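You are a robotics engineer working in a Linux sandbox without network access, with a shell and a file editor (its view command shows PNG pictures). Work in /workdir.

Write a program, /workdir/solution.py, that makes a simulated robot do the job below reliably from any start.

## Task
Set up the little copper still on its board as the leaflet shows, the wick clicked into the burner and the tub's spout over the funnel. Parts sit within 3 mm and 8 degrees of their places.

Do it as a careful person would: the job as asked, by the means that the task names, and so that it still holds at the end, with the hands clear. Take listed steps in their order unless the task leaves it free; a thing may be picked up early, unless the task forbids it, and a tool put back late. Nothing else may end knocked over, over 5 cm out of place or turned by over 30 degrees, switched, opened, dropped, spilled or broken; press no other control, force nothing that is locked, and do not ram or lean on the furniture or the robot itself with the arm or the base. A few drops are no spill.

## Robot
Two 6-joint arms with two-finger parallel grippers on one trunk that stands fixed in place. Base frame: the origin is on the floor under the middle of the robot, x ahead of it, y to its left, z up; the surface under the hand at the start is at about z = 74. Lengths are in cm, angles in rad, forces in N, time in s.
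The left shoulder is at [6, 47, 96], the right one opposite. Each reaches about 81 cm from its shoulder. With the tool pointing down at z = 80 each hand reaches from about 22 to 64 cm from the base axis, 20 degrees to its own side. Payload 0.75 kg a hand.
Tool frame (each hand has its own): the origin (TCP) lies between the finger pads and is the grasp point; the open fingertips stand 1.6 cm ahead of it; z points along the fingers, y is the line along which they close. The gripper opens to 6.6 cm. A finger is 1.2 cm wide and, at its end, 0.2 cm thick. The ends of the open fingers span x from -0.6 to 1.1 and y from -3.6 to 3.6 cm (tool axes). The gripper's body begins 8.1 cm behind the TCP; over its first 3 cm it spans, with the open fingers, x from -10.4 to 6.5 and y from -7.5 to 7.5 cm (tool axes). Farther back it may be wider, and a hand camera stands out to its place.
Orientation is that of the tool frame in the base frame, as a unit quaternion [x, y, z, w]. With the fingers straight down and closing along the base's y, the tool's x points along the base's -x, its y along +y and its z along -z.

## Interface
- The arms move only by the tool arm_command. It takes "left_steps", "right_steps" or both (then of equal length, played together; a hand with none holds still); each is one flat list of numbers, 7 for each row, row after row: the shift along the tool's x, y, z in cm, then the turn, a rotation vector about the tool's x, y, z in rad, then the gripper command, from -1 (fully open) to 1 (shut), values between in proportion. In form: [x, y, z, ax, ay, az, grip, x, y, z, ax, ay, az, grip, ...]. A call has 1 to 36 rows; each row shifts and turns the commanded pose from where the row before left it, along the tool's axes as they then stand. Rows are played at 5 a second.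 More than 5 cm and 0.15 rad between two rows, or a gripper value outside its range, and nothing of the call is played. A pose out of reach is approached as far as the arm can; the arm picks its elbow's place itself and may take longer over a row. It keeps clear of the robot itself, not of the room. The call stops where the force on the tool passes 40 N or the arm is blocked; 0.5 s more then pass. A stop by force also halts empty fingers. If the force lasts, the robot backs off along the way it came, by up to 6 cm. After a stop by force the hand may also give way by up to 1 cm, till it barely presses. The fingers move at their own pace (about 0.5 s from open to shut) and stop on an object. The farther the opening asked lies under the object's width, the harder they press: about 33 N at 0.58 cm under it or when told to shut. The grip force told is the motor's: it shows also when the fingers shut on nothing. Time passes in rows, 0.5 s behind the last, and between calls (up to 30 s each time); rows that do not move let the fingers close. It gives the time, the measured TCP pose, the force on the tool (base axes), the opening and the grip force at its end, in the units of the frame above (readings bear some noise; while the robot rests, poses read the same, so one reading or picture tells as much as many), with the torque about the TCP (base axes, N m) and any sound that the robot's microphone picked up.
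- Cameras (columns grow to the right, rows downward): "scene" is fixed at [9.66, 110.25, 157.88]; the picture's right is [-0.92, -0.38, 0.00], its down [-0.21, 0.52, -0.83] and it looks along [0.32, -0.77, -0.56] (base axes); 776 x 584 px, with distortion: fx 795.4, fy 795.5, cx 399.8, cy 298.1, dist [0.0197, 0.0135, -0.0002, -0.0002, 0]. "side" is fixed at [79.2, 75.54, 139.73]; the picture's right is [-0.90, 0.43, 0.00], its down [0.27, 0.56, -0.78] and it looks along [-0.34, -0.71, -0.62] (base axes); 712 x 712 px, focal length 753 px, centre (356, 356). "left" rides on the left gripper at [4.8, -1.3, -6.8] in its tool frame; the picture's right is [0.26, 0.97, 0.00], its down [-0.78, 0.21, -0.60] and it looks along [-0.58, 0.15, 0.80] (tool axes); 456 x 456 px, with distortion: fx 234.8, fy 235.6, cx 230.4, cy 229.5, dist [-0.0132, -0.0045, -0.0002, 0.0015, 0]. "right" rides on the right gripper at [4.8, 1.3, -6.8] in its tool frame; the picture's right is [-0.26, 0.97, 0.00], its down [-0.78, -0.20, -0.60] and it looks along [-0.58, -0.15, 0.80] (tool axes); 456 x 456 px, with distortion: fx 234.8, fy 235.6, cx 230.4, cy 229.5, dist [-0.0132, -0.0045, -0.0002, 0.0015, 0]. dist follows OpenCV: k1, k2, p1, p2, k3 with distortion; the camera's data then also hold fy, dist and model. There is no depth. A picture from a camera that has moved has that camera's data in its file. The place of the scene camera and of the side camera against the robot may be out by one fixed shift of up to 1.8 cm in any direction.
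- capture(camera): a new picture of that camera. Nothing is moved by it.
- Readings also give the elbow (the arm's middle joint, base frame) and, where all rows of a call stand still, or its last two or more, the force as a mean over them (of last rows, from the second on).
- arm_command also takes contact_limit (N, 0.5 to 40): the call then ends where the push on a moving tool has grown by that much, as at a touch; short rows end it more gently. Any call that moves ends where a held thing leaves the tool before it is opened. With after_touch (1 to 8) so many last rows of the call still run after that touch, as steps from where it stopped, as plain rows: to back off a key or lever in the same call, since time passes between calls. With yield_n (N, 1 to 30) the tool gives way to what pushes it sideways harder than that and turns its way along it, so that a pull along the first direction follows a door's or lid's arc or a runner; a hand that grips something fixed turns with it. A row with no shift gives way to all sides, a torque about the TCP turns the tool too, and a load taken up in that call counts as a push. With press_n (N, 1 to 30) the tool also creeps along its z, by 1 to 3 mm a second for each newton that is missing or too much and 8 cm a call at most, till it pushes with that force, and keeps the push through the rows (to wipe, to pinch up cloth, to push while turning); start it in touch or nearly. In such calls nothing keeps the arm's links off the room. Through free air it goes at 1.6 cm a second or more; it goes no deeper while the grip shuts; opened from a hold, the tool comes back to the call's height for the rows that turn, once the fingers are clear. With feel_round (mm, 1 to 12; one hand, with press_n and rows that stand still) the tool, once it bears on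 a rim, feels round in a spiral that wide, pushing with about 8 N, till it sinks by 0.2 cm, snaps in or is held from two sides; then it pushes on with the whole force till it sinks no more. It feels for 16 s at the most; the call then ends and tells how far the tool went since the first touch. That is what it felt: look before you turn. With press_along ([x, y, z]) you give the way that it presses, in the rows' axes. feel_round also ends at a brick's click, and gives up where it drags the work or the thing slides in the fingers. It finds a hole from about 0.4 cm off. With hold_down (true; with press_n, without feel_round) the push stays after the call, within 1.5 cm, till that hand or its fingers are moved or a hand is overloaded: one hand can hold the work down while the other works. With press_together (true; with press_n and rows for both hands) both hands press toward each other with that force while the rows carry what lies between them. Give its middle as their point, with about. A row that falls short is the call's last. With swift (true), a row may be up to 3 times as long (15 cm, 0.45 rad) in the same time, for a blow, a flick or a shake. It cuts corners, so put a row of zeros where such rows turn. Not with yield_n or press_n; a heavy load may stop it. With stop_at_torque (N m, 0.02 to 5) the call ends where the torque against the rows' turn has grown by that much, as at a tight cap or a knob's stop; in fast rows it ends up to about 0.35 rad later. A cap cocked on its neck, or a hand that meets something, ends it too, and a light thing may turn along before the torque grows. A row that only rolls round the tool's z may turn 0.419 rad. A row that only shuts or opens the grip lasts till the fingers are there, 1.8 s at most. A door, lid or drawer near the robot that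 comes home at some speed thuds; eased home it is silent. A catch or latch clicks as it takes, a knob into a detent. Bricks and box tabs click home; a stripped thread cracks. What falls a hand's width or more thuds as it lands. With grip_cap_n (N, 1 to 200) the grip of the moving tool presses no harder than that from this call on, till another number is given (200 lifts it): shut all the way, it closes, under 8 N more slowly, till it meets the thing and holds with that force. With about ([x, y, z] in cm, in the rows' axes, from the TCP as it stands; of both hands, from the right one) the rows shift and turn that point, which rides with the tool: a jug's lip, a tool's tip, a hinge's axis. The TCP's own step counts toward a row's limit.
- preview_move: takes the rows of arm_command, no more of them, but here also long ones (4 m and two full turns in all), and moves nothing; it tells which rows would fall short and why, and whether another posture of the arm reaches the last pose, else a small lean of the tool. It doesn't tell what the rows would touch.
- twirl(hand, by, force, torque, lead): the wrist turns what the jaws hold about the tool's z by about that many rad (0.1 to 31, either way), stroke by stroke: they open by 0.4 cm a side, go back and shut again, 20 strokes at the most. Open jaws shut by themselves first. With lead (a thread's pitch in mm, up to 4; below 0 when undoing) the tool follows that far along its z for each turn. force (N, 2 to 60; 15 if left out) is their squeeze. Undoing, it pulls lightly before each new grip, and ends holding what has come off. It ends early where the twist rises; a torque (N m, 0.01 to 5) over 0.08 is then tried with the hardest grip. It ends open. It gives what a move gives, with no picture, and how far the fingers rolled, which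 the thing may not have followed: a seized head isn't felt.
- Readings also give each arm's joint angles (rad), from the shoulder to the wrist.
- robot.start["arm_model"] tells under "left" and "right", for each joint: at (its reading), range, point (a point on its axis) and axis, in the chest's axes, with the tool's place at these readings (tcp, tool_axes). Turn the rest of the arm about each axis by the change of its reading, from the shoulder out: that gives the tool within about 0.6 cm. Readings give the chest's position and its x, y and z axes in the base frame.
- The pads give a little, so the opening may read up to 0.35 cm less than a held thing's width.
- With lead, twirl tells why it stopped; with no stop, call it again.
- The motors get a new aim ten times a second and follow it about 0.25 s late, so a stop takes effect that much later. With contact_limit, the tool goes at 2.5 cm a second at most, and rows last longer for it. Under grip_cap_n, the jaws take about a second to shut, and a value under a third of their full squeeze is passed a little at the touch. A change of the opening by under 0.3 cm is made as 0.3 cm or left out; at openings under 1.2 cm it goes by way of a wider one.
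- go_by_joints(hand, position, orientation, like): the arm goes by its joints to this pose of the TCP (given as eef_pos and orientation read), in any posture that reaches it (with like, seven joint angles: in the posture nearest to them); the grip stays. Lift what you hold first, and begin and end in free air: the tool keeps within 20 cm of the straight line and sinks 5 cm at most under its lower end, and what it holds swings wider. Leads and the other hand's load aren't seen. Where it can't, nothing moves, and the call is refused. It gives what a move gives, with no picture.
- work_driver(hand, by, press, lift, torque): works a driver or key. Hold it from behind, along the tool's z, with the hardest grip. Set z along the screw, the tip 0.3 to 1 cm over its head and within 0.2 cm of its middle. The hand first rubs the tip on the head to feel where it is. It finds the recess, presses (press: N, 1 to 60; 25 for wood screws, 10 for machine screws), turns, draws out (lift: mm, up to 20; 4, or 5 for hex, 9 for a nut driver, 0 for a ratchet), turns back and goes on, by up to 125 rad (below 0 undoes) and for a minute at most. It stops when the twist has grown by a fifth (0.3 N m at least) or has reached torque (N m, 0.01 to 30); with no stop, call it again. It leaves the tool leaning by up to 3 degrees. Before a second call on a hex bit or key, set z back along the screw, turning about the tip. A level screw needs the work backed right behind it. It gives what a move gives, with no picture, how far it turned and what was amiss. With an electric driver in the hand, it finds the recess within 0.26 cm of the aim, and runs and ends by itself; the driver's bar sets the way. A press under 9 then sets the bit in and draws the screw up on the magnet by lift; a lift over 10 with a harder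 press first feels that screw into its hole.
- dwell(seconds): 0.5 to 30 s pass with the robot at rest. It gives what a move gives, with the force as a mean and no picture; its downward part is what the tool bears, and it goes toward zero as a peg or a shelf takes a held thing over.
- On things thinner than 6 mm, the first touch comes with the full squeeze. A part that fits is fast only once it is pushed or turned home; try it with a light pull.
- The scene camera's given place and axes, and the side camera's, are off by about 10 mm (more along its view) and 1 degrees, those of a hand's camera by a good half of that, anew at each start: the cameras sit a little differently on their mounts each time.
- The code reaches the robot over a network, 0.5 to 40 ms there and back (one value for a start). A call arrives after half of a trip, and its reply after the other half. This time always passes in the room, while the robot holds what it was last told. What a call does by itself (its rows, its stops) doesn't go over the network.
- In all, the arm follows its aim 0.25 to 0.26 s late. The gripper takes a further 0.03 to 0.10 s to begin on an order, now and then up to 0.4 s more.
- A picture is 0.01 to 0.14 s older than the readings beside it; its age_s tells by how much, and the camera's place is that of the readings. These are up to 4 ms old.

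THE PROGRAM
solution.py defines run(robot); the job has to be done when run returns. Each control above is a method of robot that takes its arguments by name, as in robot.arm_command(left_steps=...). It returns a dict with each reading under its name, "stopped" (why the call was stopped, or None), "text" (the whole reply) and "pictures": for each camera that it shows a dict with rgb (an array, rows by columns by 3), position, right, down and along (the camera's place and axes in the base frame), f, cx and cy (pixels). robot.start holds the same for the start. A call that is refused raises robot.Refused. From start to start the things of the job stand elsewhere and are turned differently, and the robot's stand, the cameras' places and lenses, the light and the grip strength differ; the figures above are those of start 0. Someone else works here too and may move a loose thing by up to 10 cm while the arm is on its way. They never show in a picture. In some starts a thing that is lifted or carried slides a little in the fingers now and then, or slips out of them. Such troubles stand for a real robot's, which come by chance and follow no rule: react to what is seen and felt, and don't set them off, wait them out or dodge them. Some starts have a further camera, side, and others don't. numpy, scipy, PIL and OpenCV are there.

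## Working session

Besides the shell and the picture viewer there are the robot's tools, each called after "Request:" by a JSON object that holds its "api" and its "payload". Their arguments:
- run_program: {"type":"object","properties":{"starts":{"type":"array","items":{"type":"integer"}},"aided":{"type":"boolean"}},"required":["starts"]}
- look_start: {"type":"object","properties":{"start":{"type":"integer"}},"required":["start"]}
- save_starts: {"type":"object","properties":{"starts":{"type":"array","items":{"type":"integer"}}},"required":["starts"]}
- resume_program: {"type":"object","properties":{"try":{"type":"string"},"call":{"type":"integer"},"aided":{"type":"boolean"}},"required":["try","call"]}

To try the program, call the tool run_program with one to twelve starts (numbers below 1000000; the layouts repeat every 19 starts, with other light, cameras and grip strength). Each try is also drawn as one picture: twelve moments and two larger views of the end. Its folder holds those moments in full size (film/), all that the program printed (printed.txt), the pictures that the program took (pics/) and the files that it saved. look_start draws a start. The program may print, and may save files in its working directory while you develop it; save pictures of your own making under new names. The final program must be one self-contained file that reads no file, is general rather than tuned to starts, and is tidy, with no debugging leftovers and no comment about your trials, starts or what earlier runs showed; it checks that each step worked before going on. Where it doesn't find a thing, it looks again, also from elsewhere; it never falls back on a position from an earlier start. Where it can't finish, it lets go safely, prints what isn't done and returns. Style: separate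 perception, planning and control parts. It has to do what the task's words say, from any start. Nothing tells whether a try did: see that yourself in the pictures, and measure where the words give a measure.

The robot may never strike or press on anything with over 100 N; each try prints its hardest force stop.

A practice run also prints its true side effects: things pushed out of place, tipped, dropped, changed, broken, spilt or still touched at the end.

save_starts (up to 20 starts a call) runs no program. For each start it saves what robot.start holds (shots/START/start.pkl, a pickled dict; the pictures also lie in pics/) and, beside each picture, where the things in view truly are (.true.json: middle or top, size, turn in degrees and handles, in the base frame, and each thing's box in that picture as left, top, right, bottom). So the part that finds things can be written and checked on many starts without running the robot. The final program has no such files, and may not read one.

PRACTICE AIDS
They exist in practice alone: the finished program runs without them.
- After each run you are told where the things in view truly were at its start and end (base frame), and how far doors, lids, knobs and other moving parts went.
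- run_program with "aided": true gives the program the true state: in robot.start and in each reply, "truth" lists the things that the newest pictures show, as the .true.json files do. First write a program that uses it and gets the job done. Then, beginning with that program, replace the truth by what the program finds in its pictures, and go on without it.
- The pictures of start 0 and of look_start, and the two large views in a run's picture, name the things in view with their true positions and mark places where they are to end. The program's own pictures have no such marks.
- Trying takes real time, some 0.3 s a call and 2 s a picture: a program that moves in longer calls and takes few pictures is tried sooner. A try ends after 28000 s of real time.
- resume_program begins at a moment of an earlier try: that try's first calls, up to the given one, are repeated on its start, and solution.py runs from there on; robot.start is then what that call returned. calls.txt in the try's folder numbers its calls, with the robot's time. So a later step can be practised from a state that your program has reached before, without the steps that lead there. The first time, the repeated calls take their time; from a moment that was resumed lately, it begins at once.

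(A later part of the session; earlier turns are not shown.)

```bash
cd /workdir && cat src/m_job.py && cat dev/harness.py
```

```text
# =====================================================================================
# The job
# =====================================================================================

SEARCH_ORDER = [(name,) for name in ("board", "holder", "leaflet", "boiler", "tub", "trivet", "pillar", "coil", "helmet",
                                     "burner", "flask")] + [ALIKE, ("wick",)]


class Job:
    MOST_STEPS, MOST_TROUBLES = 80, 16

    def __init__(self, robot):
        self.rig = Rig(robot)
        self.belief, self.handler = self.rig.belief, Handler(self.rig)
        self.todo, self.stocked, self.silent_presses = list(SEATS), False, 0

    def take_stock(self):
        """Finds everything from above; the wick is so small that it gets a closer look afterwards."""
        self.belief.add_thing("holder", pose())
        self.belief.add_thing("pipe", IN_HOLDER["pipe"], (0.08, 0.08, 0.05, 0.015, 0.01, 0.01), "holder")
        pictures = self.rig.survey(Survey())
        for names in SEARCH_ORDER:
            self.rig.doubted.update(self.rig.search(pictures, names))
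        self.rig.doubted.add("wick")
        self.stocked = True

    def review(self):
        """Takes a closer look at the part last done, and at the next one's base, if they look wrong."""
        done = [name for name in SEATS if name not in self.todo and name != "wick"]
        for name in done:
            if name in self.rig.doubted and name in (done[-1], SEATS[self.todo[0]].base):
                if self.rig.still_there(name) and sits_on(self.belief, name, SEATS[name]):
                    self.rig.doubted.discard(name)
                else:
                    self.belief.hand_over(name, None)
                    self.rig.doubted.add(name)
                    self.todo.insert(0, name)

    def step(self):
        """Does the next thing that is due, whatever has happened before."""
        rig, belief, handler = self.rig, self.belief, self.handler
        for side in SIDES:
            handler.recover(side)
        lost = rig.find_lost(("board", "holder", "leaflet"))
        self.review()
        lost += rig.find_lost(self.todo)
        name = self.todo[0]
        for side in SIDES:
            if rig.held(side):
                return self.put_down(side, on_its_seat=bool(lost) and rig.held(side) == name)
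        if sits_on(belief, name, SEATS[name]):
            handler.settle(name, SEATS[name])
            if name == "wick":
                self.click_wick()
            self.todo.remove(name)
        else:
            move = plan_move(belief, self.todo)
            handler.pick(move.column)
            handler.place(move.name, move.seat)

    def put_down(self, side, on_its_seat=False):
        name = self.rig.held(side)
        self.handler.place(name, SEATS[name] if on_its_seat else plan_refuge(self.belief, name, self.handler.holds[side]))

    def click_wick(self):
        if not self.handler.press_wick():
            self.silent_presses += 1
            if self.silent_presses < 3:
                raise Trouble("the wick has not clicked")
            print("Not sure: the wick was pressed hard, but no click was heard")

    def inspect(self):
        """Looks the finished still over from both ends."""
        watched, scores = ["boiler", "helmet", "flask", "funnel", "tub", "pipe", "thermometer"], {}
        for target in ("thermometer", "funnel"):
            for side in islice(self.rig.vantages(target, 26), 1):
                for name, score in self.rig.look([side], watched).items():
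                    scores[name] = max(score, scores.get(name, 0))
        for name in watched + ["spout"]:
            if scores.get(name, 1) < 0.5 or (name in SEATS and not sits_on(self.belief, name, SEATS[name])):
                print(f"Not sure: the {name} does not seem to be in its place any more")

    def clear_hands(self):
        """Sets down what the hands still hold, and takes them away."""
        for side in SIDES:
            with suppress(Trouble):
                if self.rig.held(side):
                    self.put_down(side)
            if self.rig.held(side):
                self.handler.give_up(self.rig.held(side))
            with suppress(Trouble):
                self.handler.recover(side)
        for side in SIDES * 2:
            with suppress(Trouble):
                self.rig.park(side)

    def run(self):
        troubles = 0
        for _ in range(self.MOST_STEPS):
            if not self.todo or troubles > self.MOST_TROUBLES:
                break
            try:
                self.step() if self.stocked else self.take_stock()
            except Trouble as trouble:
                troubles += 1
                print("Trying again:", trouble)
        with suppress(Trouble):
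            if not self.todo:
                self.inspect()
        self.clear_hands()
        print("Not done: " + ", ".join(self.todo) if self.todo else "The still is set up.")


def run(robot):
    Job(robot).run()
import os
os.environ['OMP_NUM_THREADS']='1'; os.environ['OPENBLAS_NUM_THREADS']='1'
exec(open('/workdir/dev/util.py').read())
import traceback,functools
cv2.setNumThreads(1)
np.set_printoptions(precision=2,suppress=True,linewidth=200)
LOGF=None; G=dict(n=0,t=0.,truth={},t0=time.time(),depth=0,pic=0)
def log(*a):
    global LOGF
    if LOGF is None: LOGF=open('log.txt','w'); os.makedirs('looks',exist_ok=True)
    print('%6.1f c%d'%(G['t'],G['n']),' '*G['depth'],*a,file=LOGF,flush=True)
class Spy:
    def __init__(s,r): s.r=r; s.start=r.start; s.Refused=r.Refused
    def __getattr__(s,k):
        f=getattr(s.r,k)
        def g(**kw):
            out=f(**kw); G['n']+=1; G['t']=out.get('time_s',G['t'])
            if k=='capture' and out.get('truth'): G['truth']=truth_poses(out['truth'])
            if out.get('stopped') or 'sound' in out.get('text','').lower() or 'heard' in out.get('text','').lower(): log('REPLY',k,out.get('stopped'),[l for l in out['text'].split('\n') if 'sound' in l.lower() or 'heard' in l.lower()])
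            G['last']=out if k!='capture' else G.get('last')
            return out
        return g
def short(a):
    if isinstance(a,Column): return '%s col(%s %s lean%d b%d rise%.1f)'%(a.site.name,a.side,a.tool[:3,3],angle_between(-a.tool[:3,2],UP)/DEG,heading(-a.tool[:3,0])/DEG,a.site.rise)
    if isinstance(a,Seat): return 'seat(%s %s)'%(a.base,a.place[:3,3] if a.base is None else '')
    if isinstance(a,np.ndarray): return str(a) if a.size<=6 else '..'
    if isinstance(a,list) and a and not isinstance(a[0],str): return '..'
    if isinstance(a,float): return '%.2f'%a
    return str(a)[:60]
def trace(cls,*names):
    for n in names:
        def mk(f,n):
            def g(s,*a,**k):
                log(n,*map(short,a)); G['depth']+=1
                try: return f(s,*a,**k)
                except Trouble as e: log('TROUBLE in',n,e); raise
                finally: G['depth']-=1
            return g
        if hasattr(cls,n): setattr(cls,n,mk(getattr(cls,n),n))
trace(Handler,'pick','place','insert','release','press_wick','give_up'); trace(Rig,'park','survey','find_again','take_view','still_there'); trace(Job,'inspect')
_track=track
def track(B,pics,watched):
    G['pic']+=1; i=G['pic']; B0=B.branch(); sc=_track(B,pics,watched)
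    pickle.dump(({k:v for k,v in B0.__dict__.items() if k!='shape'}|dict(shape=list(B0.shape)),[(pic.side,pic.arms,dict(rgb=cv2.imencode('.png',pic.rgb)[1],f=pic.focal[0],fy=pic.focal[1],cx=pic.centre[0],cy=pic.centre[1],dist=pic.dist,position=pic.told[:3,3],right=pic.told[:3,0],down=pic.told[:3,1],along=pic.told[:3,2])) for pic in pics],watched,B.value,B.parent,G['truth']),open('looks/%03d.pkl'%i,'wb')) if not G.get('light') else None
    w=watched[0] if watched else None; extra=''
    if w in SEATS and B.parent.get(w) in SIDES:
        extra='inhand %s'%difference(B.value[w],B0.value[w])[:3]
    elif w in B.value: extra='moved %s'%difference(B.pose(w),B0.pose(w))[:3]
    log('L%d %s %s=%d'%(i,''.join(p.side[0] for p in pics),w,100*sc.get(w,-.01)),extra,'|',' '.join('%s%d'%(n[:3],100*v) for n,v in sc.items() if n!=w),'w%.2f'%pics[-1].arms[pics[-1].side][1])
    return sc
for _n in ('steer','lower'):
    def mk(f,n):
        def g(s,name,seat,sides,goal,**k):
            f(s,name,seat,sides,goal,**k); side=s.belief.parent[name]; T=G['truth']; tr=''
            if name in T and seat.base in T and name not in('pipe','wick'): tr='true %s'%(apply(T[seat.base],seat.place[:3,3])-T[name][:3,3]+goal)
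            log(n,'h%.2f lack %s tilt %s doubt %.2f'%(goal[2],s.lacking(name,seat,goal),(seat_error(s.belief,name,seat)[3:]/DEG).round(1),s.belief.doubt(name,seat.base)),tr,'F',np.array(s.rig.arms[side].reply[side+'_contact_force']).round())
        return g
    setattr(Handler,_n,mk(getattr(Handler,_n),_n))
_open=Handler.set_opening
def so(s,side,o,*a):
    _open(s,side,o,*a); log('opening %.2f -> %.2f'%(o,s.rig.arms[side].width))
Handler.set_opening=so
_settle=Handler.settle
def se(s,name,seat): log('settle',name,seat_error(s.belief,name,seat)*[1,1,1,57,57,57]); return _settle(s,name,seat)
Handler.settle=se
_ft=find_things
def find_things(B,pics,names,**k):
    t=time.process_time(); m=_ft(B,pics,names,**k)
    log('found',list(names),len(pics),{n:(round(float(v),2),B.pose(n)[:3,3].round(1).tolist(),int(angle_between(B.pose(n)[:3,2],UP)/DEG),int(heading(B.pose(n)[:3,0 if upright(B.pose(n)) else 2])/DEG)) for n,v in m.items()},'%.1fs'%(time.process_time()-t)); return m
def dump_state(job):
    B=job.belief; r=job.rig
    S=dict(B={k:v for k,v in B.__dict__.items() if k!='shape'}|dict(shape=list(B.shape)),mounts=r.mounts,holds={s:h.__dict__ for s,h in job.handler.holds.items()},doubted=r.doubted,job={k:v for k,v in job.__dict__.items() if k not in('rig','belief','handler','take_stock','step')},
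        arms={s:{k:v for k,v in a.__dict__.items() if k not in('robot','reply','linkage')} for s,a in r.arms.items()})
    pickle.dump(S,open('state_%d.pkl'%G['n'],'wb')); log('STATE',G['n'],job.todo[:1])
_step=Job.step
def step_(s): dump_state(s); return _step(s)
Job.step=step_
def resumed(robot,path):
    S=pickle.load(open('/workdir/runs/'+path,'rb')); G['n']=int(path.split('_')[-1][:-4])
    class Quiet:
        start=dict(robot.start); Refused=robot.Refused
    job=Job.__new__(Job); job.__dict__.update(S['job']); rig=job.rig=Rig.__new__(Rig); B=job.belief=rig.belief=Belief(); B.__dict__=S['B']
    B.shape={n:SHAPES[n] if n in SHAPES else FINGERS[n[1]] for n in B.shape}
    rig.robot,rig.mounts,rig.doubted,rig.searches,rig.arms=robot,S['mounts'],S['doubted'],1,{}
    for s,d in S['arms'].items():
        a=rig.arms[s]=Arm.__new__(Arm); a.aim_known=True; a.__dict__.update(d); a.robot,a.linkage,a.reply=robot,Linkage.nominal(s),{s+'_contact_force':[0,0,0]}
    job.handler=Handler(rig); job.handler.holds={s:Hold(**h) for s,h in S['holds'].items()}
    _d=dump_state
    return job
def guarded(f):
    def run(robot):
        try: f(Spy(robot))
        except Exception: log(traceback.format_exc()); print(traceback.format_exc()[-300:])
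        log('END real %.0f cpu %.0f'%(time.time()-G['t0'],time.process_time()))
    return run
_send=Arm.send; SENDS=[]
def send_(s,rows,**k):
    _send(s,rows,**k); r=s.reply
    SENDS.append((s.side,s.aim_joints,s.joints,np.array(r[s.side+'_contact_force']),np.array(r[s.side+'_ft_torque'])))
    if not G.get('light'): pickle.dump(SENDS,open('sends.pkl','wb'))
Arm.send=send_
_slide=Arm.slide
def slide_(s,shift,**k):
    _slide(s,shift,**k)
    if shift[2]==-0.34: log('push',s.reply[s.side+'_contact_force'],s.reply[s.side+'_eef_pos'])
Arm.slide=slide_
_look=Rig.look; SEEN={}
def look_(s,*a):
    r=_look(s,*a); SEEN.update(G['truth']); pickle.dump(SEEN,open('truth.pkl','wb')); return r
Rig.look=look_
```

```bash
cd /workdir && cat src/i_plans.py
```

```text
# =====================================================================================
# Planning: how to hold a part, where to set it down on the way, and from where to look
# =====================================================================================

HOVER = 2.5
PITCHES = np.multiply.outer([1, -1], [0.1, 10, 20, 28, 36, 44, 52, 60, 75, 90, 105, 120, 140, 160]).ravel() * DEG
TURNS = np.arange(0, 360, 10) * DEG
FAIR_COST = 6.5


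def seat_pose(belief, seat):
    """Where a seat is now; the tub's points along the board, and the pipe's lies between its two sockets."""
    place = belief.pose(seat.base) @ seat.place
    if seat is SEATS["tub"]:
        return pose(place[:3, 3], belief.pose("board")[:3, :3])
    if seat is SEATS["pipe"]:
        short, long = apply(belief.pose("helmet"), (0, 0, 2.51)), apply(belief.pose("coil"), (0, 0, 7.21))
        return pose((short + long) / 2, rot_z(heading(long - short)))
    return place


def misplacement(name, goal, place):
    """The shift and the turn that would bring a part to a goal; a round part may be turned anyhow about its axis."""
    if name in KEYED:
        return difference(goal, place)
    return np.r_[goal[:3, 3] - place[:3, 3], rot_log(rot_onto(goal[:3, 2], place[:3, 2]))]


def seat_error(belief, name, seat):
    return misplacement(name, seat_pose(belief, seat), belief.pose(name))


def sits_on(belief, name, seat):
    error = seat_error(belief, name, seat)
    return (np.linalg.norm(error[:2]) < 0.35 and -0.35 - seat.early < error[2] < 0.35
            and np.linalg.norm(error[3:]) < 6 * DEG)


def likely_poses(belief, name):
    """Where a lost thing may well be: in the holder, where it was last seen, or on its seat if it was lost there."""
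    poses = [belief.pose("holder") @ IN_HOLDER[name]] if name in IN_HOLDER else []
    if name in belief.shape:
        poses.append(belief.pose(name))
        if name in SEATS and np.linalg.norm(seat_error(belief, name, SEATS[name])[:2]) < 2:
            poses.append(seat_pose(belief, SEATS[name]))
    return poses


def foreseen(belief, name):
    """The belief as it will be when this part's turn has come."""
    belief = belief.branch()
    for earlier, seat in takewhile(lambda item: item[0] != name, SEATS.items()):
        belief.add_thing(earlier, seat_pose(belief, seat))
    return belief


def pull_to_plan(belief, name):
    """A small shift from a part's seat toward its place on the board, so that the seats' play does not add up."""
    offset = (seat_pose(foreseen(belief, name), SEATS[name]) - seat_pose(belief, SEATS[name]))[:3, 3] * (1, 1, 0)
    return unit(offset) * min(0.5 * np.linalg.norm(offset), 0.05)


@dataclass
class Column:
    """A hand's upright way down to a tool pose at which it holds a part at a site."""
    side: str
    tool: np.ndarray
    site: "Site"

    def postures(self, belief):
        """From the top to the bottom."""
        return belief.linkage(self.side).solve(shifted(self.tool, np.outer([1, 0.5, 0], self.site.rise * UP)))

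    def tool_now(self, belief):
        """The tool pose for the same hold on the part as it is now believed to be."""
        name, planned = self.site.name, self.site.place
        return nudged(planned, misplacement(name, belief.pose(name), planned)) @ inverse(planned) @ self.tool


class Site:
    """A pose of a part, and how well hands get at it there.

    depth is how far the part sits in its base, and rise is how far over the site a hand starts its way down.
    """

    def __init__(self, belief, name, place, depth=0.0, hold=None):
        self.name, self.place, self.belief, self.hold = name, place, belief.branch(), hold or HOLDS[name]
        self.belief.add_thing(name, place)
        self.opening = self.hold.release_opening if depth else self.hold.approach_opening
        self.rise = max(CRUISE - apply(place, part_points(name))[:, 2].min(), depth + HOVER + 1)

    def rate(self, side, tools):
        """What each tool pose costs, and its joints."""
        space = Space(self.belief, side, skip=[self.name])
        levels = [space.linkage.solve(shifted(tools, height * UP)) for height in (0, self.rise / 2, self.rise)]
        room = np.min([space.linkage.room(joints) for joints in levels], axis=0)
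        steady = np.abs(levels[0] - levels[2]).max(1) < 1.3
        spare = np.where((room > 0.03) & steady & (tools[:, 2, 2] < -0.3) & (np.abs(tools[:, 2, 1]) < 0.35), 1.0, -1.0)
        for joints in levels:
            free = spare > 0
            if free.any():
                spare[free] = np.minimum(spare[free], space.clearance(joints[free], self.opening))
        lean = np.arctan2(-tools[:, 2, 0], -tools[:, 2, 2])
        cost = (6 * np.maximum(0.45 - spare, 0) + 12 * np.maximum(0.28 - room, 0) + 8 * np.abs(tools[:, 2, 1])
                + 0.15 * (levels[0][:, 3] ** 2 + levels[0][:, 5] ** 2) + ((lean - self.hold.lean) / 0.6) ** 2)
        return np.where(spare > 0, cost, np.inf), levels[0]

    @cached_property
    def grips(self):
        """Tool poses by pitch, wall and bearing; then their costs and their joints, for each hand."""
        tools = self.place @ part_grips(self.hold)
        costs, joints = zip(*[self.rate(side, tools.reshape(-1, 4, 4)) for side in SIDES])
        layout = (2, *tools.shape[:3])
        return tools, np.reshape(costs, layout) + grip_costs(self.name, self.hold), np.reshape(joints, (*layout, 6))

    @property
    def least_cost(self):
        return self.grips[1].min()

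    @property
    def best_side(self):
        return SIDES[self.grips[1].reshape(2, -1).min(1).argmin()]


def seat_site(belief, name, seat, hold=None):
    return Site(belief, name, shifted(seat_pose(belief, seat), seat.early * UP), seat.depth, hold)


@cache
def part_grips(hold):
    """Tool poses in a part's frame: by pitch, by skew or by the wall that is taken, and by bearing."""
    pitch, wall, skew, bearing = grid(PITCHES, (-1, 1) if hold.wall else (0,), hold.skews, TURNS).T
    axes = rot_z(bearing) @ rot_about(0, skew) @ tool_axes(0, pitch)
    height = hold.tip + hold.reach * np.abs(np.cos(pitch)) + 0.5 * np.abs(np.sin(pitch))
    contact = (hold.x, 0, 0) + np.outer(height, UP) + hold.radius * wall[:, None] * axes[..., 1]
    return pose(contact - axes @ (0.19, 0, 1.6 - hold.reach), axes).reshape(len(PITCHES), -1, len(TURNS), 4, 4)


@cache
def grip_costs(name, hold):
    """A skewed grip costs a little; one in which the hand does not keep clear of the part itself is ruled out."""
    grips = part_grips(hold)
    points, signs, pads = hand_points("left")
    points = apply(grips.reshape(-1, 4, 4), points + np.outer(signs, (0, hold.width / 2 + 0.3, 0)))
    near = np.linalg.norm(points, axis=-1) < 13
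    gaps = np.full(near.shape, np.inf)
    gaps[near] = np.min([solid.distance(apply(inverse(solid.place), points[near])) for solid in SHAPES[name]], axis=0)
    skew = np.arcsin(np.clip(grips[..., 2, 1], -1, 1))
    return np.where((gaps > pads).all(1).reshape(skew.shape), np.abs(np.sin(2 * skew)) + 0.5 * np.abs(skew), np.inf)


def best_transfer(start, goal):
    """The cost and the column of the cheapest grip that suits both sites; a round part may turn on the way."""
    (tools, first, joints), (_, second, later) = start.grips, goal.grips
    costs = first[..., None] + second[..., None, :] + 0.4 * effort(joints[..., None, :], later[..., None, :, :])
    if start.name in KEYED:
        costs = np.where(np.eye(len(TURNS), dtype=bool), costs, np.inf)
    side, *grip, _ = np.unravel_index(costs.argmin(), costs.shape)
    return costs.min(), Column(SIDES[side], tools[tuple(grip)], start)


def plan_press(belief):
    """The column down which the fingertips come onto the wick's collar, astride of its thin top."""
    site = Site(belief, "wick", belief.pose("wick"), hold=WICK_ASTRIDE)
    tools, costs, _ = site.grips
    if np.isinf(costs.min()):
        raise Trouble("no hand can press the wick")
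    side, *grip = np.unravel_index(costs.argmin(), costs.shape)
    return Column(SIDES[side], tools[tuple(grip)], site)


def plan_drop(belief, name, hold, seat):
    """The column down which a held part goes onto a seat, as it lies in the hand now."""
    side, site = belief.parent[name], seat_site(belief, name, seat, hold)
    tools = site.place @ pose(rotation=rot_z(TURNS[:1] if name in KEYED else TURNS)) @ inverse(belief.value[name])
    costs, joints = site.rate(side, tools)
    costs += 0.4 * effort(joints, belief.joints[side])
    if np.isinf(costs.min()):
        raise Trouble(f"the {name} cannot be set down there as it is held")
    return Column(side, tools[costs.argmin()], site)


def free_spots(beliefs, name, sides, count):
    """Bare places on the table, those first that lie handy for these arms."""
    taken = np.vstack([apply(belief.pose(other), part_points(other))[:, :2] for belief in beliefs
                       for other in belief.things() if other != name and belief.root(other) not in SIDES])
    spots = grid(np.arange(28.0, 66, 2), np.arange(-46.0, 56, 2))
    gap = cKDTree(taken).query(spots)[0] - np.linalg.norm(part_points(name)[:, :2], axis=1).max()
    spots, gap = spots[gap > 1], gap[gap > 1]
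    cost = 0.7 * np.maximum(7 - gap, 0) + 0.02 * np.linalg.norm(spots - beliefs[0].pose(name)[:2, 3], axis=1)
    for side in sides:
        cost += np.maximum(np.abs(np.linalg.norm(spots - Linkage.nominal(side).base[:2, 3], axis=1) - 42) - 7, 0) / 4
    return thinned(spots[np.argsort(cost)], 5)[:count]


def stopovers(beliefs, name, sides, standing):
    """Seats on which a part can wait, standing or lying."""
    if name == "pipe" and standing:
        return [seat for seat in PIPE_ASKEW if all(has_room(belief, name, seat) for belief in beliefs)]
    rest = pose(TABLE * UP) if standing else min(resting_poses(name), key=lambda rest: abs(rest[2, 2]))
    turns = TURNS[:1] if standing and name not in KEYED else TURNS[::4]
    seats = [Seat(None, pose((*spot, 0), rot_z(turn)) @ rest) for spot in free_spots(beliefs, name, sides, 8) for turn in turns]
    if name == "thermometer" and not sits_on(beliefs[0], name, THERMOMETER_POST):
        seats.insert(0, THERMOMETER_POST)
    return seats


def has_room(belief, name, seat):
    points = apply(seat_pose(belief, seat), part_points(name))
    obstacles = Space(belief, "left", skip=[name, seat.base]).obstacles
    return points[:, 0].min() > 26 and spare_room(points[None], np.ones(len(points)), obstacles)[0] > 0


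def plan_refuge(belief, name, hold):
    """A free place on which a held part can be set down."""
    for standing in (True, False)[name == "wick":]:
        for seat in stopovers([belief], name, [belief.parent[name]], standing):
            with suppress(Trouble):
                plan_drop(belief, name, hold, seat)
                return seat
    raise Trouble(f"there is no place to set the {name} down")


@dataclass
class Move:
    """A part is taken at the foot of a column, and brought to a seat."""
    name: str
    column: Column
    seat: Seat


def present_site(belief, name):
    """Where a part is now; the wick is taken anyhow if its collar is hard to get at."""
    site = Site(belief, name, belief.pose(name))
    return Site(belief, name, site.place, hold=WICK_ANYHOW) if name == "wick" and site.least_cost > 3 else site


def plan_stopover(belief, then, name, to_beat, suits=lambda site: True):
    """A move to a place from which the part gets to its own seat more easily, once things stand as in then."""
    start, goal, move = present_site(belief, name), seat_site(then, name, SEATS[name]), None
    if np.isinf(start.least_cost):
        return None
    for seat in stopovers([belief, then], name, {start.best_side, goal.best_side}, start.place[2, 2] > 0.9):
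        second = best_transfer(seat_site(then, name, seat), goal)[0]
        if 1 + second < to_beat:
            stop = seat_site(belief, name, seat, start.hold)
            first, column = best_transfer(start, stop)
            if 1 + first < to_beat and suits(stop):
                to_beat, move = 1 + max(first, second), Move(name, column, seat)
        if to_beat < FAIR_COST - 1:
            break
    return move


def plan_unblocking(belief, name, others):
    """A move for one of the other parts that keeps the hands from this one."""
    def freed(belief):
        return present_site(belief, name).least_cost < 5

    for other in sorted(others, key=lambda other: np.linalg.norm(belief.pose(other) - belief.pose(name), axis=0)[3])[:3]:
        without = belief.branch()
        without.forget(other)
        if freed(without):
            move = plan_stopover(belief, foreseen(belief, other), other, np.inf, lambda site: freed(site.belief))
            if move:
                return move
    return None


def plan_clearing(belief, names):
    """A move for one of these later parts, if the growing still would wall it in."""
    for name in names:
        place, then = belief.pose(name), foreseen(belief, name)
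        if name not in ("pipe", "wick") and np.linalg.norm(place[:2, 3] - belief.pose("board")[:2, 3]) < 30:
            later = Site(then, name, place).least_cost
            if later > 3.5 and later > Site(belief, name, place).least_cost + 1.5:
                move = plan_stopover(belief, then, name, later + 2)
                if move:
                    return move
    return None


def plan_move(belief, todo):
    """The next move on the way to seating the first of these parts."""
    name, *later = todo
    move = plan_clearing(belief, later)
    if move:
        return move
    cost, column = best_transfer(Site(belief, name, belief.pose(name)), seat_site(belief, name, SEATS[name]))
    move = plan_stopover(belief, belief, name, cost) if cost > FAIR_COST else None
    if move is None and np.isinf(cost):
        move = plan_unblocking(belief, name, later)
        if move is None:
            raise Trouble(f"no hand can bring the {name} to its place")
    return move or Move(name, column, SEATS[name])


def plan_view(belief, side, target, subjects, busy=(), across=None, distance=20.0):
    """Joints at which the hand's camera has a free, slanting view of a point, best at a right angle to across.

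    busy lists the postures of the other arm that must stay free; in the last one it may hide the point.
    """
    dice, linkage, mount = np.random.default_rng(0), belief.linkage(side), belief.value[side, "camera"][:3, 3]
    bearing, pitch, aside, stretch = dice.uniform((-np.pi, -0.1, 0.15, 0.8), (np.pi, 0.9, 0.55, 1.7), (6000, 4)).T
    axes = tool_axes(bearing, pitch)
    sights = np.einsum("nij,nj->ni", axes, unit(np.c_[-np.sin(aside), np.full(6000, -mount[1] / 9), np.cos(aside)]))
    eyes = target - distance * stretch[:, None] * sights
    joints = linkage.solve(pose(eyes - axes @ mount, axes))
    room = linkage.room(joints)
    costs = (6 * (stretch - 0.9) ** 2 + ((np.arcsin(-sights[:, 2]) - 0.55) / 0.3) ** 2 + 8 * np.maximum(0.3 - room, 0)
             + 0.15 * (joints[:, 3] ** 2 + joints[:, 5] ** 2) + 0.5 * effort(joints, belief.joints[side]))
    if across is not None:
        costs += 4 * np.cos(heading(sights) - heading(across)) ** 2
    costs[(room < 0.06) | (eyes[:, 2] < CRUISE + 3)] = np.inf
    space, seen = Space(belief, side, busy), belief.branch()
    if len(busy):
        seen.joints[other_side(side)] = busy[-1]
    solids = [(solid, place @ solid.place) for name, (shape, place) in seen.bodies().items()
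              if name not in subjects and name[0] != side for solid in shape]
    points = target + grid(*[(-1.5, 0, 1.5)] * 2, (0, 1))
    best, chosen = np.inf, None
    for batch in np.argsort(costs)[:min(480, np.isfinite(costs).sum()) // 24 * 24].reshape(-1, 24):
        if costs[batch[0]] > best:
            break
        for index in batch[space.clearance(joints[batch], OPEN, floor=CRUISE - 1.5) > 0.8]:
            if costs[index] < best:
                offsets = points - eyes[index]
                hidden = cast(solids, eyes[index], unit(offsets))[0] < np.linalg.norm(offsets, axis=1) - 2.5
                best, chosen = min((best, chosen), (costs[index] + 10 * hidden.mean(), index), key=lambda pair: pair[0])
    return None if chosen is None else joints[chosen]


class Survey:
    """Chooses views from above, each of which shows as much as it can of what has not been seen well."""

    SPOTS = grid(np.arange(26.0, 72, 2.5), np.arange(-47.0, 64, 2.5), [TABLE + 1.5])

    def __init__(self, seed=0):
        self.seen, self.dice = np.zeros(len(self.SPOTS)), np.random.default_rng(seed)

    def sight(self, belief, side):
        """How well the hand's camera sees each spot, from 0 to 1."""
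        view = belief.pose((side, "camera"))
        local, rays = apply(inverse(view), self.SPOTS), self.SPOTS - view[:3, 3]
        ranges = np.linalg.norm(rays, axis=1)
        plain = (np.abs(local[:, :2]) < 0.9 * local[:, 2:]).all(1) & (ranges < 60)
        solids = [(solid, place @ solid.place) for name, (shape, place) in belief.bodies().items()
                  if name != (side, "palm") for solid in shape]
        plain[plain] = cast(solids, view[:3, 3], unit(rays[plain]))[0] > ranges[plain]
        wide = cv2.blur(plain.reshape(len(np.unique(self.SPOTS[:, 0])), -1).astype(float), (3, 3)).ravel()
        return wide ** 3 * np.minimum(40 / ranges, 1) ** 2

    def note(self, belief, side):
        self.seen += self.sight(belief, side)

    def next_view(self, belief, side):
        """The joints and the opening for the next picture, or None."""
        x, y, z, bearing, pitch = self.dice.uniform((32, 4, 100, -0.8, -0.3), (52, 56, 108, 0.8, 0.45), (150, 5)).T
        space, trial = Space(belief, side, [belief.joints[other_side(side)]]), belief.branch()
        postures = space.linkage.solve(pose(np.c_[x, -space.linkage.sign * y, z], tool_axes(bearing, pitch)))
        postures = postures[(space.linkage.room(postures) > 0.05) & (space.clearance(postures, OPEN) > 1.5)][:60]

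        def worth(view):
            trial.move_arm(side, *view)
            return self.sight(trial, side) @ np.exp(-1.5 * self.seen) * (1 - 0.1 * effort(view[0], belief.joints[side]))

        return max(zip(postures, self.dice.choice([1.0, 3.5, OPEN], len(postures))), key=worth, default=None)
```

```bash
cd /workdir && cat src/j_arm.py src/k_rig.py
```

```text
# =====================================================================================
# Control: driving the soft joints
# =====================================================================================


def grip_for(opening):
    return float(np.clip(1 - 2 * opening / OPEN, -1, 1))


class Arm:
    """Plays moves as rows of arm_command, leading each joint by the lag that its friction causes."""

    ROW_SHIFT, ROW_TURN = 4.6, 0.14
    BAND = np.array([2.5, 20, 8, 3, 3, 3]) * 1e-3
    BACK_OFF = np.array([14, 0, 28, 0, 0, 0]) * 1e-3

    def __init__(self, robot, side):
        self.robot, self.side, self.linkage = robot, side, Linkage.nominal(side)
        self.grip, self.way, self.aim_known = -1.0, np.zeros(6), False
        self.sag = np.array([0, -10, 0, 0, 0, 0]) * 1e-3
        self.take(robot.start)
        self.aim = self.linkage.tool(self.joints - self.lag(self.joints, 0))

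    def take(self, reply):
        self.reply = reply
        rough = self.linkage.tool(np.array(reply[self.side + "_joint angles"])[[0, 1, 3, 4, 5, 6]])
        self.joints = self.linkage.solve(pose(reply[self.side + "_eef_pos"], rough[:3, :3]))
        self.width = reply[self.side + "_gripper_width"]

    @property
    def tool(self):
        return self.linkage.tool(self.joints)

    @property
    def aim_joints(self):
        return self.linkage.solve(self.aim)

    def lag(self, joints, way):
        """How far from its aim each joint comes to rest, after moving this way."""
        stretch = 30 * (np.sin(joints[..., 1] + Linkage.BEND) + np.sin(joints[..., 1] + joints[..., 2]))
        return self.sag - way * self.BAND + np.multiply.outer(stretch, [0, 0.0007, 0, 0, 0, 0])

    def restate_aim(self):
        """Tells the robot its aim outright, since rows count from an aim that a stop may have changed."""
        self.aim_known = False
        with suppress(self.robot.Refused):
            self.take(self.robot.go_by_joints(hand=self.side, position=self.aim[:3, 3].tolist(),
                                              orientation=Rotation.from_matrix(self.aim[:3, :3]).as_quat().tolist(),
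                                              like=np.insert(self.aim_joints, 2, 0).tolist()))
            self.aim_known = True

    def rows_through(self, aims):
        rows = []
        for aim in aims:
            step = inverse(self.aim) @ aim
            shift, turn = step[:3, 3].round(2), rot_log(step[:3, :3]).round(5)
            rows.append([*shift.tolist(), *turn.tolist(), self.grip])
            self.aim = self.aim @ pose(shift, rot_exp(turn))
        return rows

    def rows_to(self, joints, pace=1.0):
        start = self.aim_joints
        for count in range(1, 400):
            aims = self.linkage.tool(np.linspace(start, joints, count + 1))
            steps = inverse(aims[:-1]) @ aims[1:]
            if max(np.linalg.norm(steps[:, :3, 3], axis=1).max() / self.ROW_SHIFT,
                   np.linalg.norm(rot_log(steps[:, :3, :3]), axis=1).max() / self.ROW_TURN) < pace:
                break
        return self.rows_through(aims[1:])

    def send(self, rows, **options):
        for first in range(0, len(rows), 36):
            steps = [number for row in rows[first:first + 36] for number in row]
            self.take(self.robot.arm_command(**{self.side + "_steps": steps}, **options))
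            if self.reply["stopped"] or "out of reach" in self.reply["text"]:
                reason = self.reply["stopped"] or "out of reach"
                self.way = np.zeros(6)
                self.aim = self.linkage.tool(self.joints - self.lag(self.joints, 0))
                self.restate_aim()
                raise Trouble(f"the {self.side} arm stopped: {reason}")
        if not self.aim_known:
            self.restate_aim()

    def follow(self, path, pace=1.0):
        """Moves the joints' readings along a path through free air."""
        path = np.array(path)
        steps = np.diff(np.r_[[self.joints], path], axis=0)
        ways = np.clip(steps / (0.25 * self.BAND), -1, 1)
        self.send([row for aim in path - self.lag(path, ways) for row in self.rows_to(aim, pace)])
        self.way = ways[-1]
        surprise = self.joints - self.aim_joints - self.lag(self.joints, self.way)
        self.sag = self.sag + np.abs(self.way) * [0.3, 0.7, 0.7, 0.2, 0.2, 0.2] * surprise

    def inch(self, step, tip=(0, 0, 0), tolerance=0.045):
        """A short, exact step of a point on the tool. The big joints always end going one way, so their lag cancels."""
        goal = nudged(self.tool, step)
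        wrists = self.linkage.frames(np.array([self.joints - self.BACK_OFF, self.joints]))[4][:, :3, 3]
        back = wrists[0] - wrists[1]
        if step[3:].any() or step[2] > 0.15 or self.way[:3].min() < 1:
            self.follow(self.linkage.solve(shifted(goal, [0.5 * back + 0.8 * UP, 0 * UP])))
        for gain in (1, 0.8, 0.6, 0.6, 0.6):
            error = apply(goal, tip) - apply(self.tool, tip)
            if np.linalg.norm(error[:2]) < tolerance and error[2] > -0.15:
                break
            aim = shifted(self.aim, np.r_[gain * error[:2], min(error[2], 0)])
            self.send(self.rows_through(shifted(aim, [back, back, 0 * UP])))

    def slide(self, shift, **options):
        """Goes on slowly without turning, as down into a hole. The first joint loses its lead, or it would creep on."""
        waist = self.linkage.sign * np.cross(UP, self.tool[:3, 3] - self.linkage.base[:3, 3])
        shift = shift - 0.5 * self.way[0] * self.BAND[0] * waist
        self.way[0] = 0
        count = int(np.linalg.norm(shift) / 0.35) + 1
        self.send(self.rows_through(shifted(self.aim, np.linspace(0, shift, count + 1)[1:])), **options)

    def press_until_click(self, most=33.0):
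        """Pushes straight down, harder and harder, and lets off again; tells whether a click was heard."""
        aim, spot, clicked = self.aim, self.tool[:2, 3], False
        for _ in range(20):
            self.slide(np.r_[0.8 * (spot - self.tool[:2, 3]), -0.34])
            clicked = any(line.startswith("heard") and ("snap" in line or "click" in line)
                          for line in self.reply["text"].splitlines())
            if clicked or np.linalg.norm(self.reply[self.side + "_contact_force"]) > most:
                break
        self.slide(aim[:3, 3] + UP - self.aim[:3, 3])
        self.way = np.zeros(6)
        return clicked

    def set_opening(self, opening, force=200.0):
        self.grip = grip_for(opening)
        self.send([[0, 0, 0, 0, 0, 0, self.grip]], grip_cap_n=force)

# =====================================================================================
# Control: both arms with their cameras, moving about and looking
# =====================================================================================

ALIKE = ("thermometer", "sieve", "funnel")


class Rig:
    def __init__(self, robot):
        self.robot, self.belief, self.mounts = robot, Belief(), {}
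        self.arms = {side: Arm(robot, side) for side in SIDES}
        self.doubted, self.searches = set(), 1
        for side, arm in self.arms.items():
            self.mounts[side] = inverse(arm.linkage.tool(arm.joints)) @ Picture(side, robot.start["pictures"][side]).told
            self.belief.add_arm(side, arm.joints, self.mounts[side])
            with self.moving(side):
                arm.restate_aim()

    @contextmanager
    def moving(self, side):
        """Lends out an arm, and tells the belief afterwards where it has got to."""
        try:
            yield self.arms[side]
        finally:
            self.belief.move_arm(side, self.arms[side].joints, self.arms[side].width)

    def held(self, side):
        return next((name for name in self.belief.things() if self.belief.parent[name] == side), None)

    def picture(self, side):
        """The camera's told pose gives the joints more finely than their own readings do."""
        picture = Picture(side, self.robot.capture(camera=side)["pictures"][side])
        with self.moving(side) as arm:
            arm.joints = arm.linkage.solve(picture.told @ inverse(self.mounts[side]))
        picture.arms = {name: (arm.joints, arm.width) for name, arm in self.arms.items()}
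        return picture

    def look(self, sides, watched):
        """Updates the belief from these cameras; returns each thing's best score."""
        scores = track(self.belief, [self.picture(side) for side in sides], watched)
        self.doubted = {name for name in self.doubted | set(scores)
                        if scores.get(name, 0) < (SURE if name in self.doubted else 0.5)}
        return scores

    def glide(self, side, tool, pace=0.5):
        """Moves the tool along a straight line, as far as the arm reaches."""
        linkage, start = self.belief.linkage(side), self.belief.pose(side)
        step = difference(tool, start)
        path = linkage.solve(nudged(start, np.linspace(0, step, int(np.linalg.norm(step) / 2.5) + 2)[1:]))
        path = list(takewhile(lambda joints: linkage.room(joints) > -0.05, path))
        if path:
            with self.moving(side) as arm:
                arm.follow(path, pace)

    def rise(self, side, least=0.0):
        """Lifts a hand, and what it holds, straight up out of the things around it."""
        space, tool, width = Space(self.belief, side), self.belief.pose(side), self.arms[side].width
        heights = max(least, CRUISE - space.lowest(self.belief.joints[side][None], width)[0]) + np.arange(10)
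        spare = space.clearance(space.linkage.solve(shifted(tool, np.outer(heights, UP))), width)
        height = heights[np.argmax(spare >= min(0.4, spare.max()))]
        if height > 0.8:
            self.glide(side, shifted(tool, height * UP))

    def travel(self, side, postures, opening=None):
        """Goes to the first of these postures; the other arm makes way if it is near any of them."""
        other = other_side(side)
        self.rise(side)
        if Space(self.belief, side).crowded(postures, self.belief.joints[other]):
            self.park(other)
        try:
            self._route(side, postures[0], opening)
        except NoWay:
            self.park(other)
            self._route(side, postures[0], opening)

    def _route(self, side, goal, opening):
        space = Space(self.belief, side, [self.belief.joints[other_side(side)]])
        with self.moving(side) as arm:
            path = space.route(arm.joints, goal, max(arm.width, opening or 0))
            if opening is not None:
                arm.grip = grip_for(opening)
            arm.follow(path, 0.7)

    def park(self, side):
        linkage = self.arms[side].linkage
        joints = linkage.solve(pose((30, -40 * linkage.sign, 103), tool_axes(0, 0.1)))
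        if effort(joints, self.arms[side].joints) > 0.05:
            self.rise(side)
            self._route(side, joints, None)

    def take_view(self, side, target, subjects, **wishes):
        """Brings a free hand's camera to a view of a point; tells whether there is one."""
        busy = [self.belief.joints[other_side(side)], *wishes.pop("busy", [])]
        joints = None if self.held(side) else plan_view(self.belief, side, target, subjects, busy, **wishes)
        if joints is None:
            return False
        try:
            self.rise(side)
            self._route(side, joints, OPEN)
        except NoWay:
            return False
        return True

    def survey(self, plan, count=5):
        """Pictures of the table from above, by the free hands."""
        pictures = []
        for side in (side for side in SIDES if not self.held(side)):
            self.park(other_side(side))
            for _ in range(count):
                view = plan.next_view(self.belief, side)
                if view:
                    self.travel(side, view[0][None], view[1])
                    pictures.append(self.picture(side))
                    self._calibrate(pictures[-1])
                    plan.note(self.belief, side)
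        return pictures

    def _calibrate(self, picture):
        """The fingers in a picture show how the camera sits on its mount."""
        fit = Fit(self.belief, picture, [(picture.side, sign) for sign in FINGERS])
        if len(fit.scores) == 2 and min(fit.scores.values()) > 0.85:
            fit.commit()

    def vantages(self, name, distance):
        """Brings a camera to one side of a thing, then to another; yields the hand whose camera is there."""
        target, across, count = self.belief.pose(name)[:3, 3], None, 0
        sides = sorted(SIDES, key=lambda side: np.linalg.norm(Linkage.nominal(side).base[:3, 3] - target))
        for side in (sides[0], sides[0], sides[1], sides[1]):
            if count < 2 and not self.held(side):
                self.park(other_side(side))
                if self.take_view(side, target, [name], across=across, distance=distance):
                    across, count = target - self.belief.pose((side, "camera"))[:3, 3], count + 1
                    yield side

    def still_there(self, name):
        """Whether a closer look shows a thing about where it is believed to be."""
        return any(self.look([side], [name]).get(name, 0) > 0.6 for side in self.vantages(name, 20))

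    def search(self, pictures, names, **options):
        """Looks for things in earlier pictures; returns those that were not found."""
        found = find_things(self.belief, pictures, {name: likely_poses(self.belief, name) for name in names}, **options)
        for side, arm in self.arms.items():
            self.belief.move_arm(side, arm.joints, arm.width)
        self.doubted -= set(found)
        return [name for name in names if name not in found]

    def find_lost(self, names):
        """Finds those of these things again that are in doubt and stand on the table; returns them."""
        lost = [name for name in names if name in self.doubted and self.belief.parent.get(name) is None]
        for name in lost:
            self.find_again(name)
        return lost

    def find_again(self, name):
        """Looks for a thing where it was last seen, then around there, then all over the table."""
        pictures, plan = [], Survey(self.searches)
        self.searches += 1
        for distance in (16, 28) if name in self.belief.shape else ():
            pictures += [self.picture(side) for side in self.vantages(name, distance)]
            if pictures and not self.search(pictures, [name], tipped=True, nearby=True):
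                return
        for _ in range(2):
            if not self.search(self.survey(plan, 4), [name], tipped=True):
                return
        raise Trouble(f"the {name} is not to be found")
```

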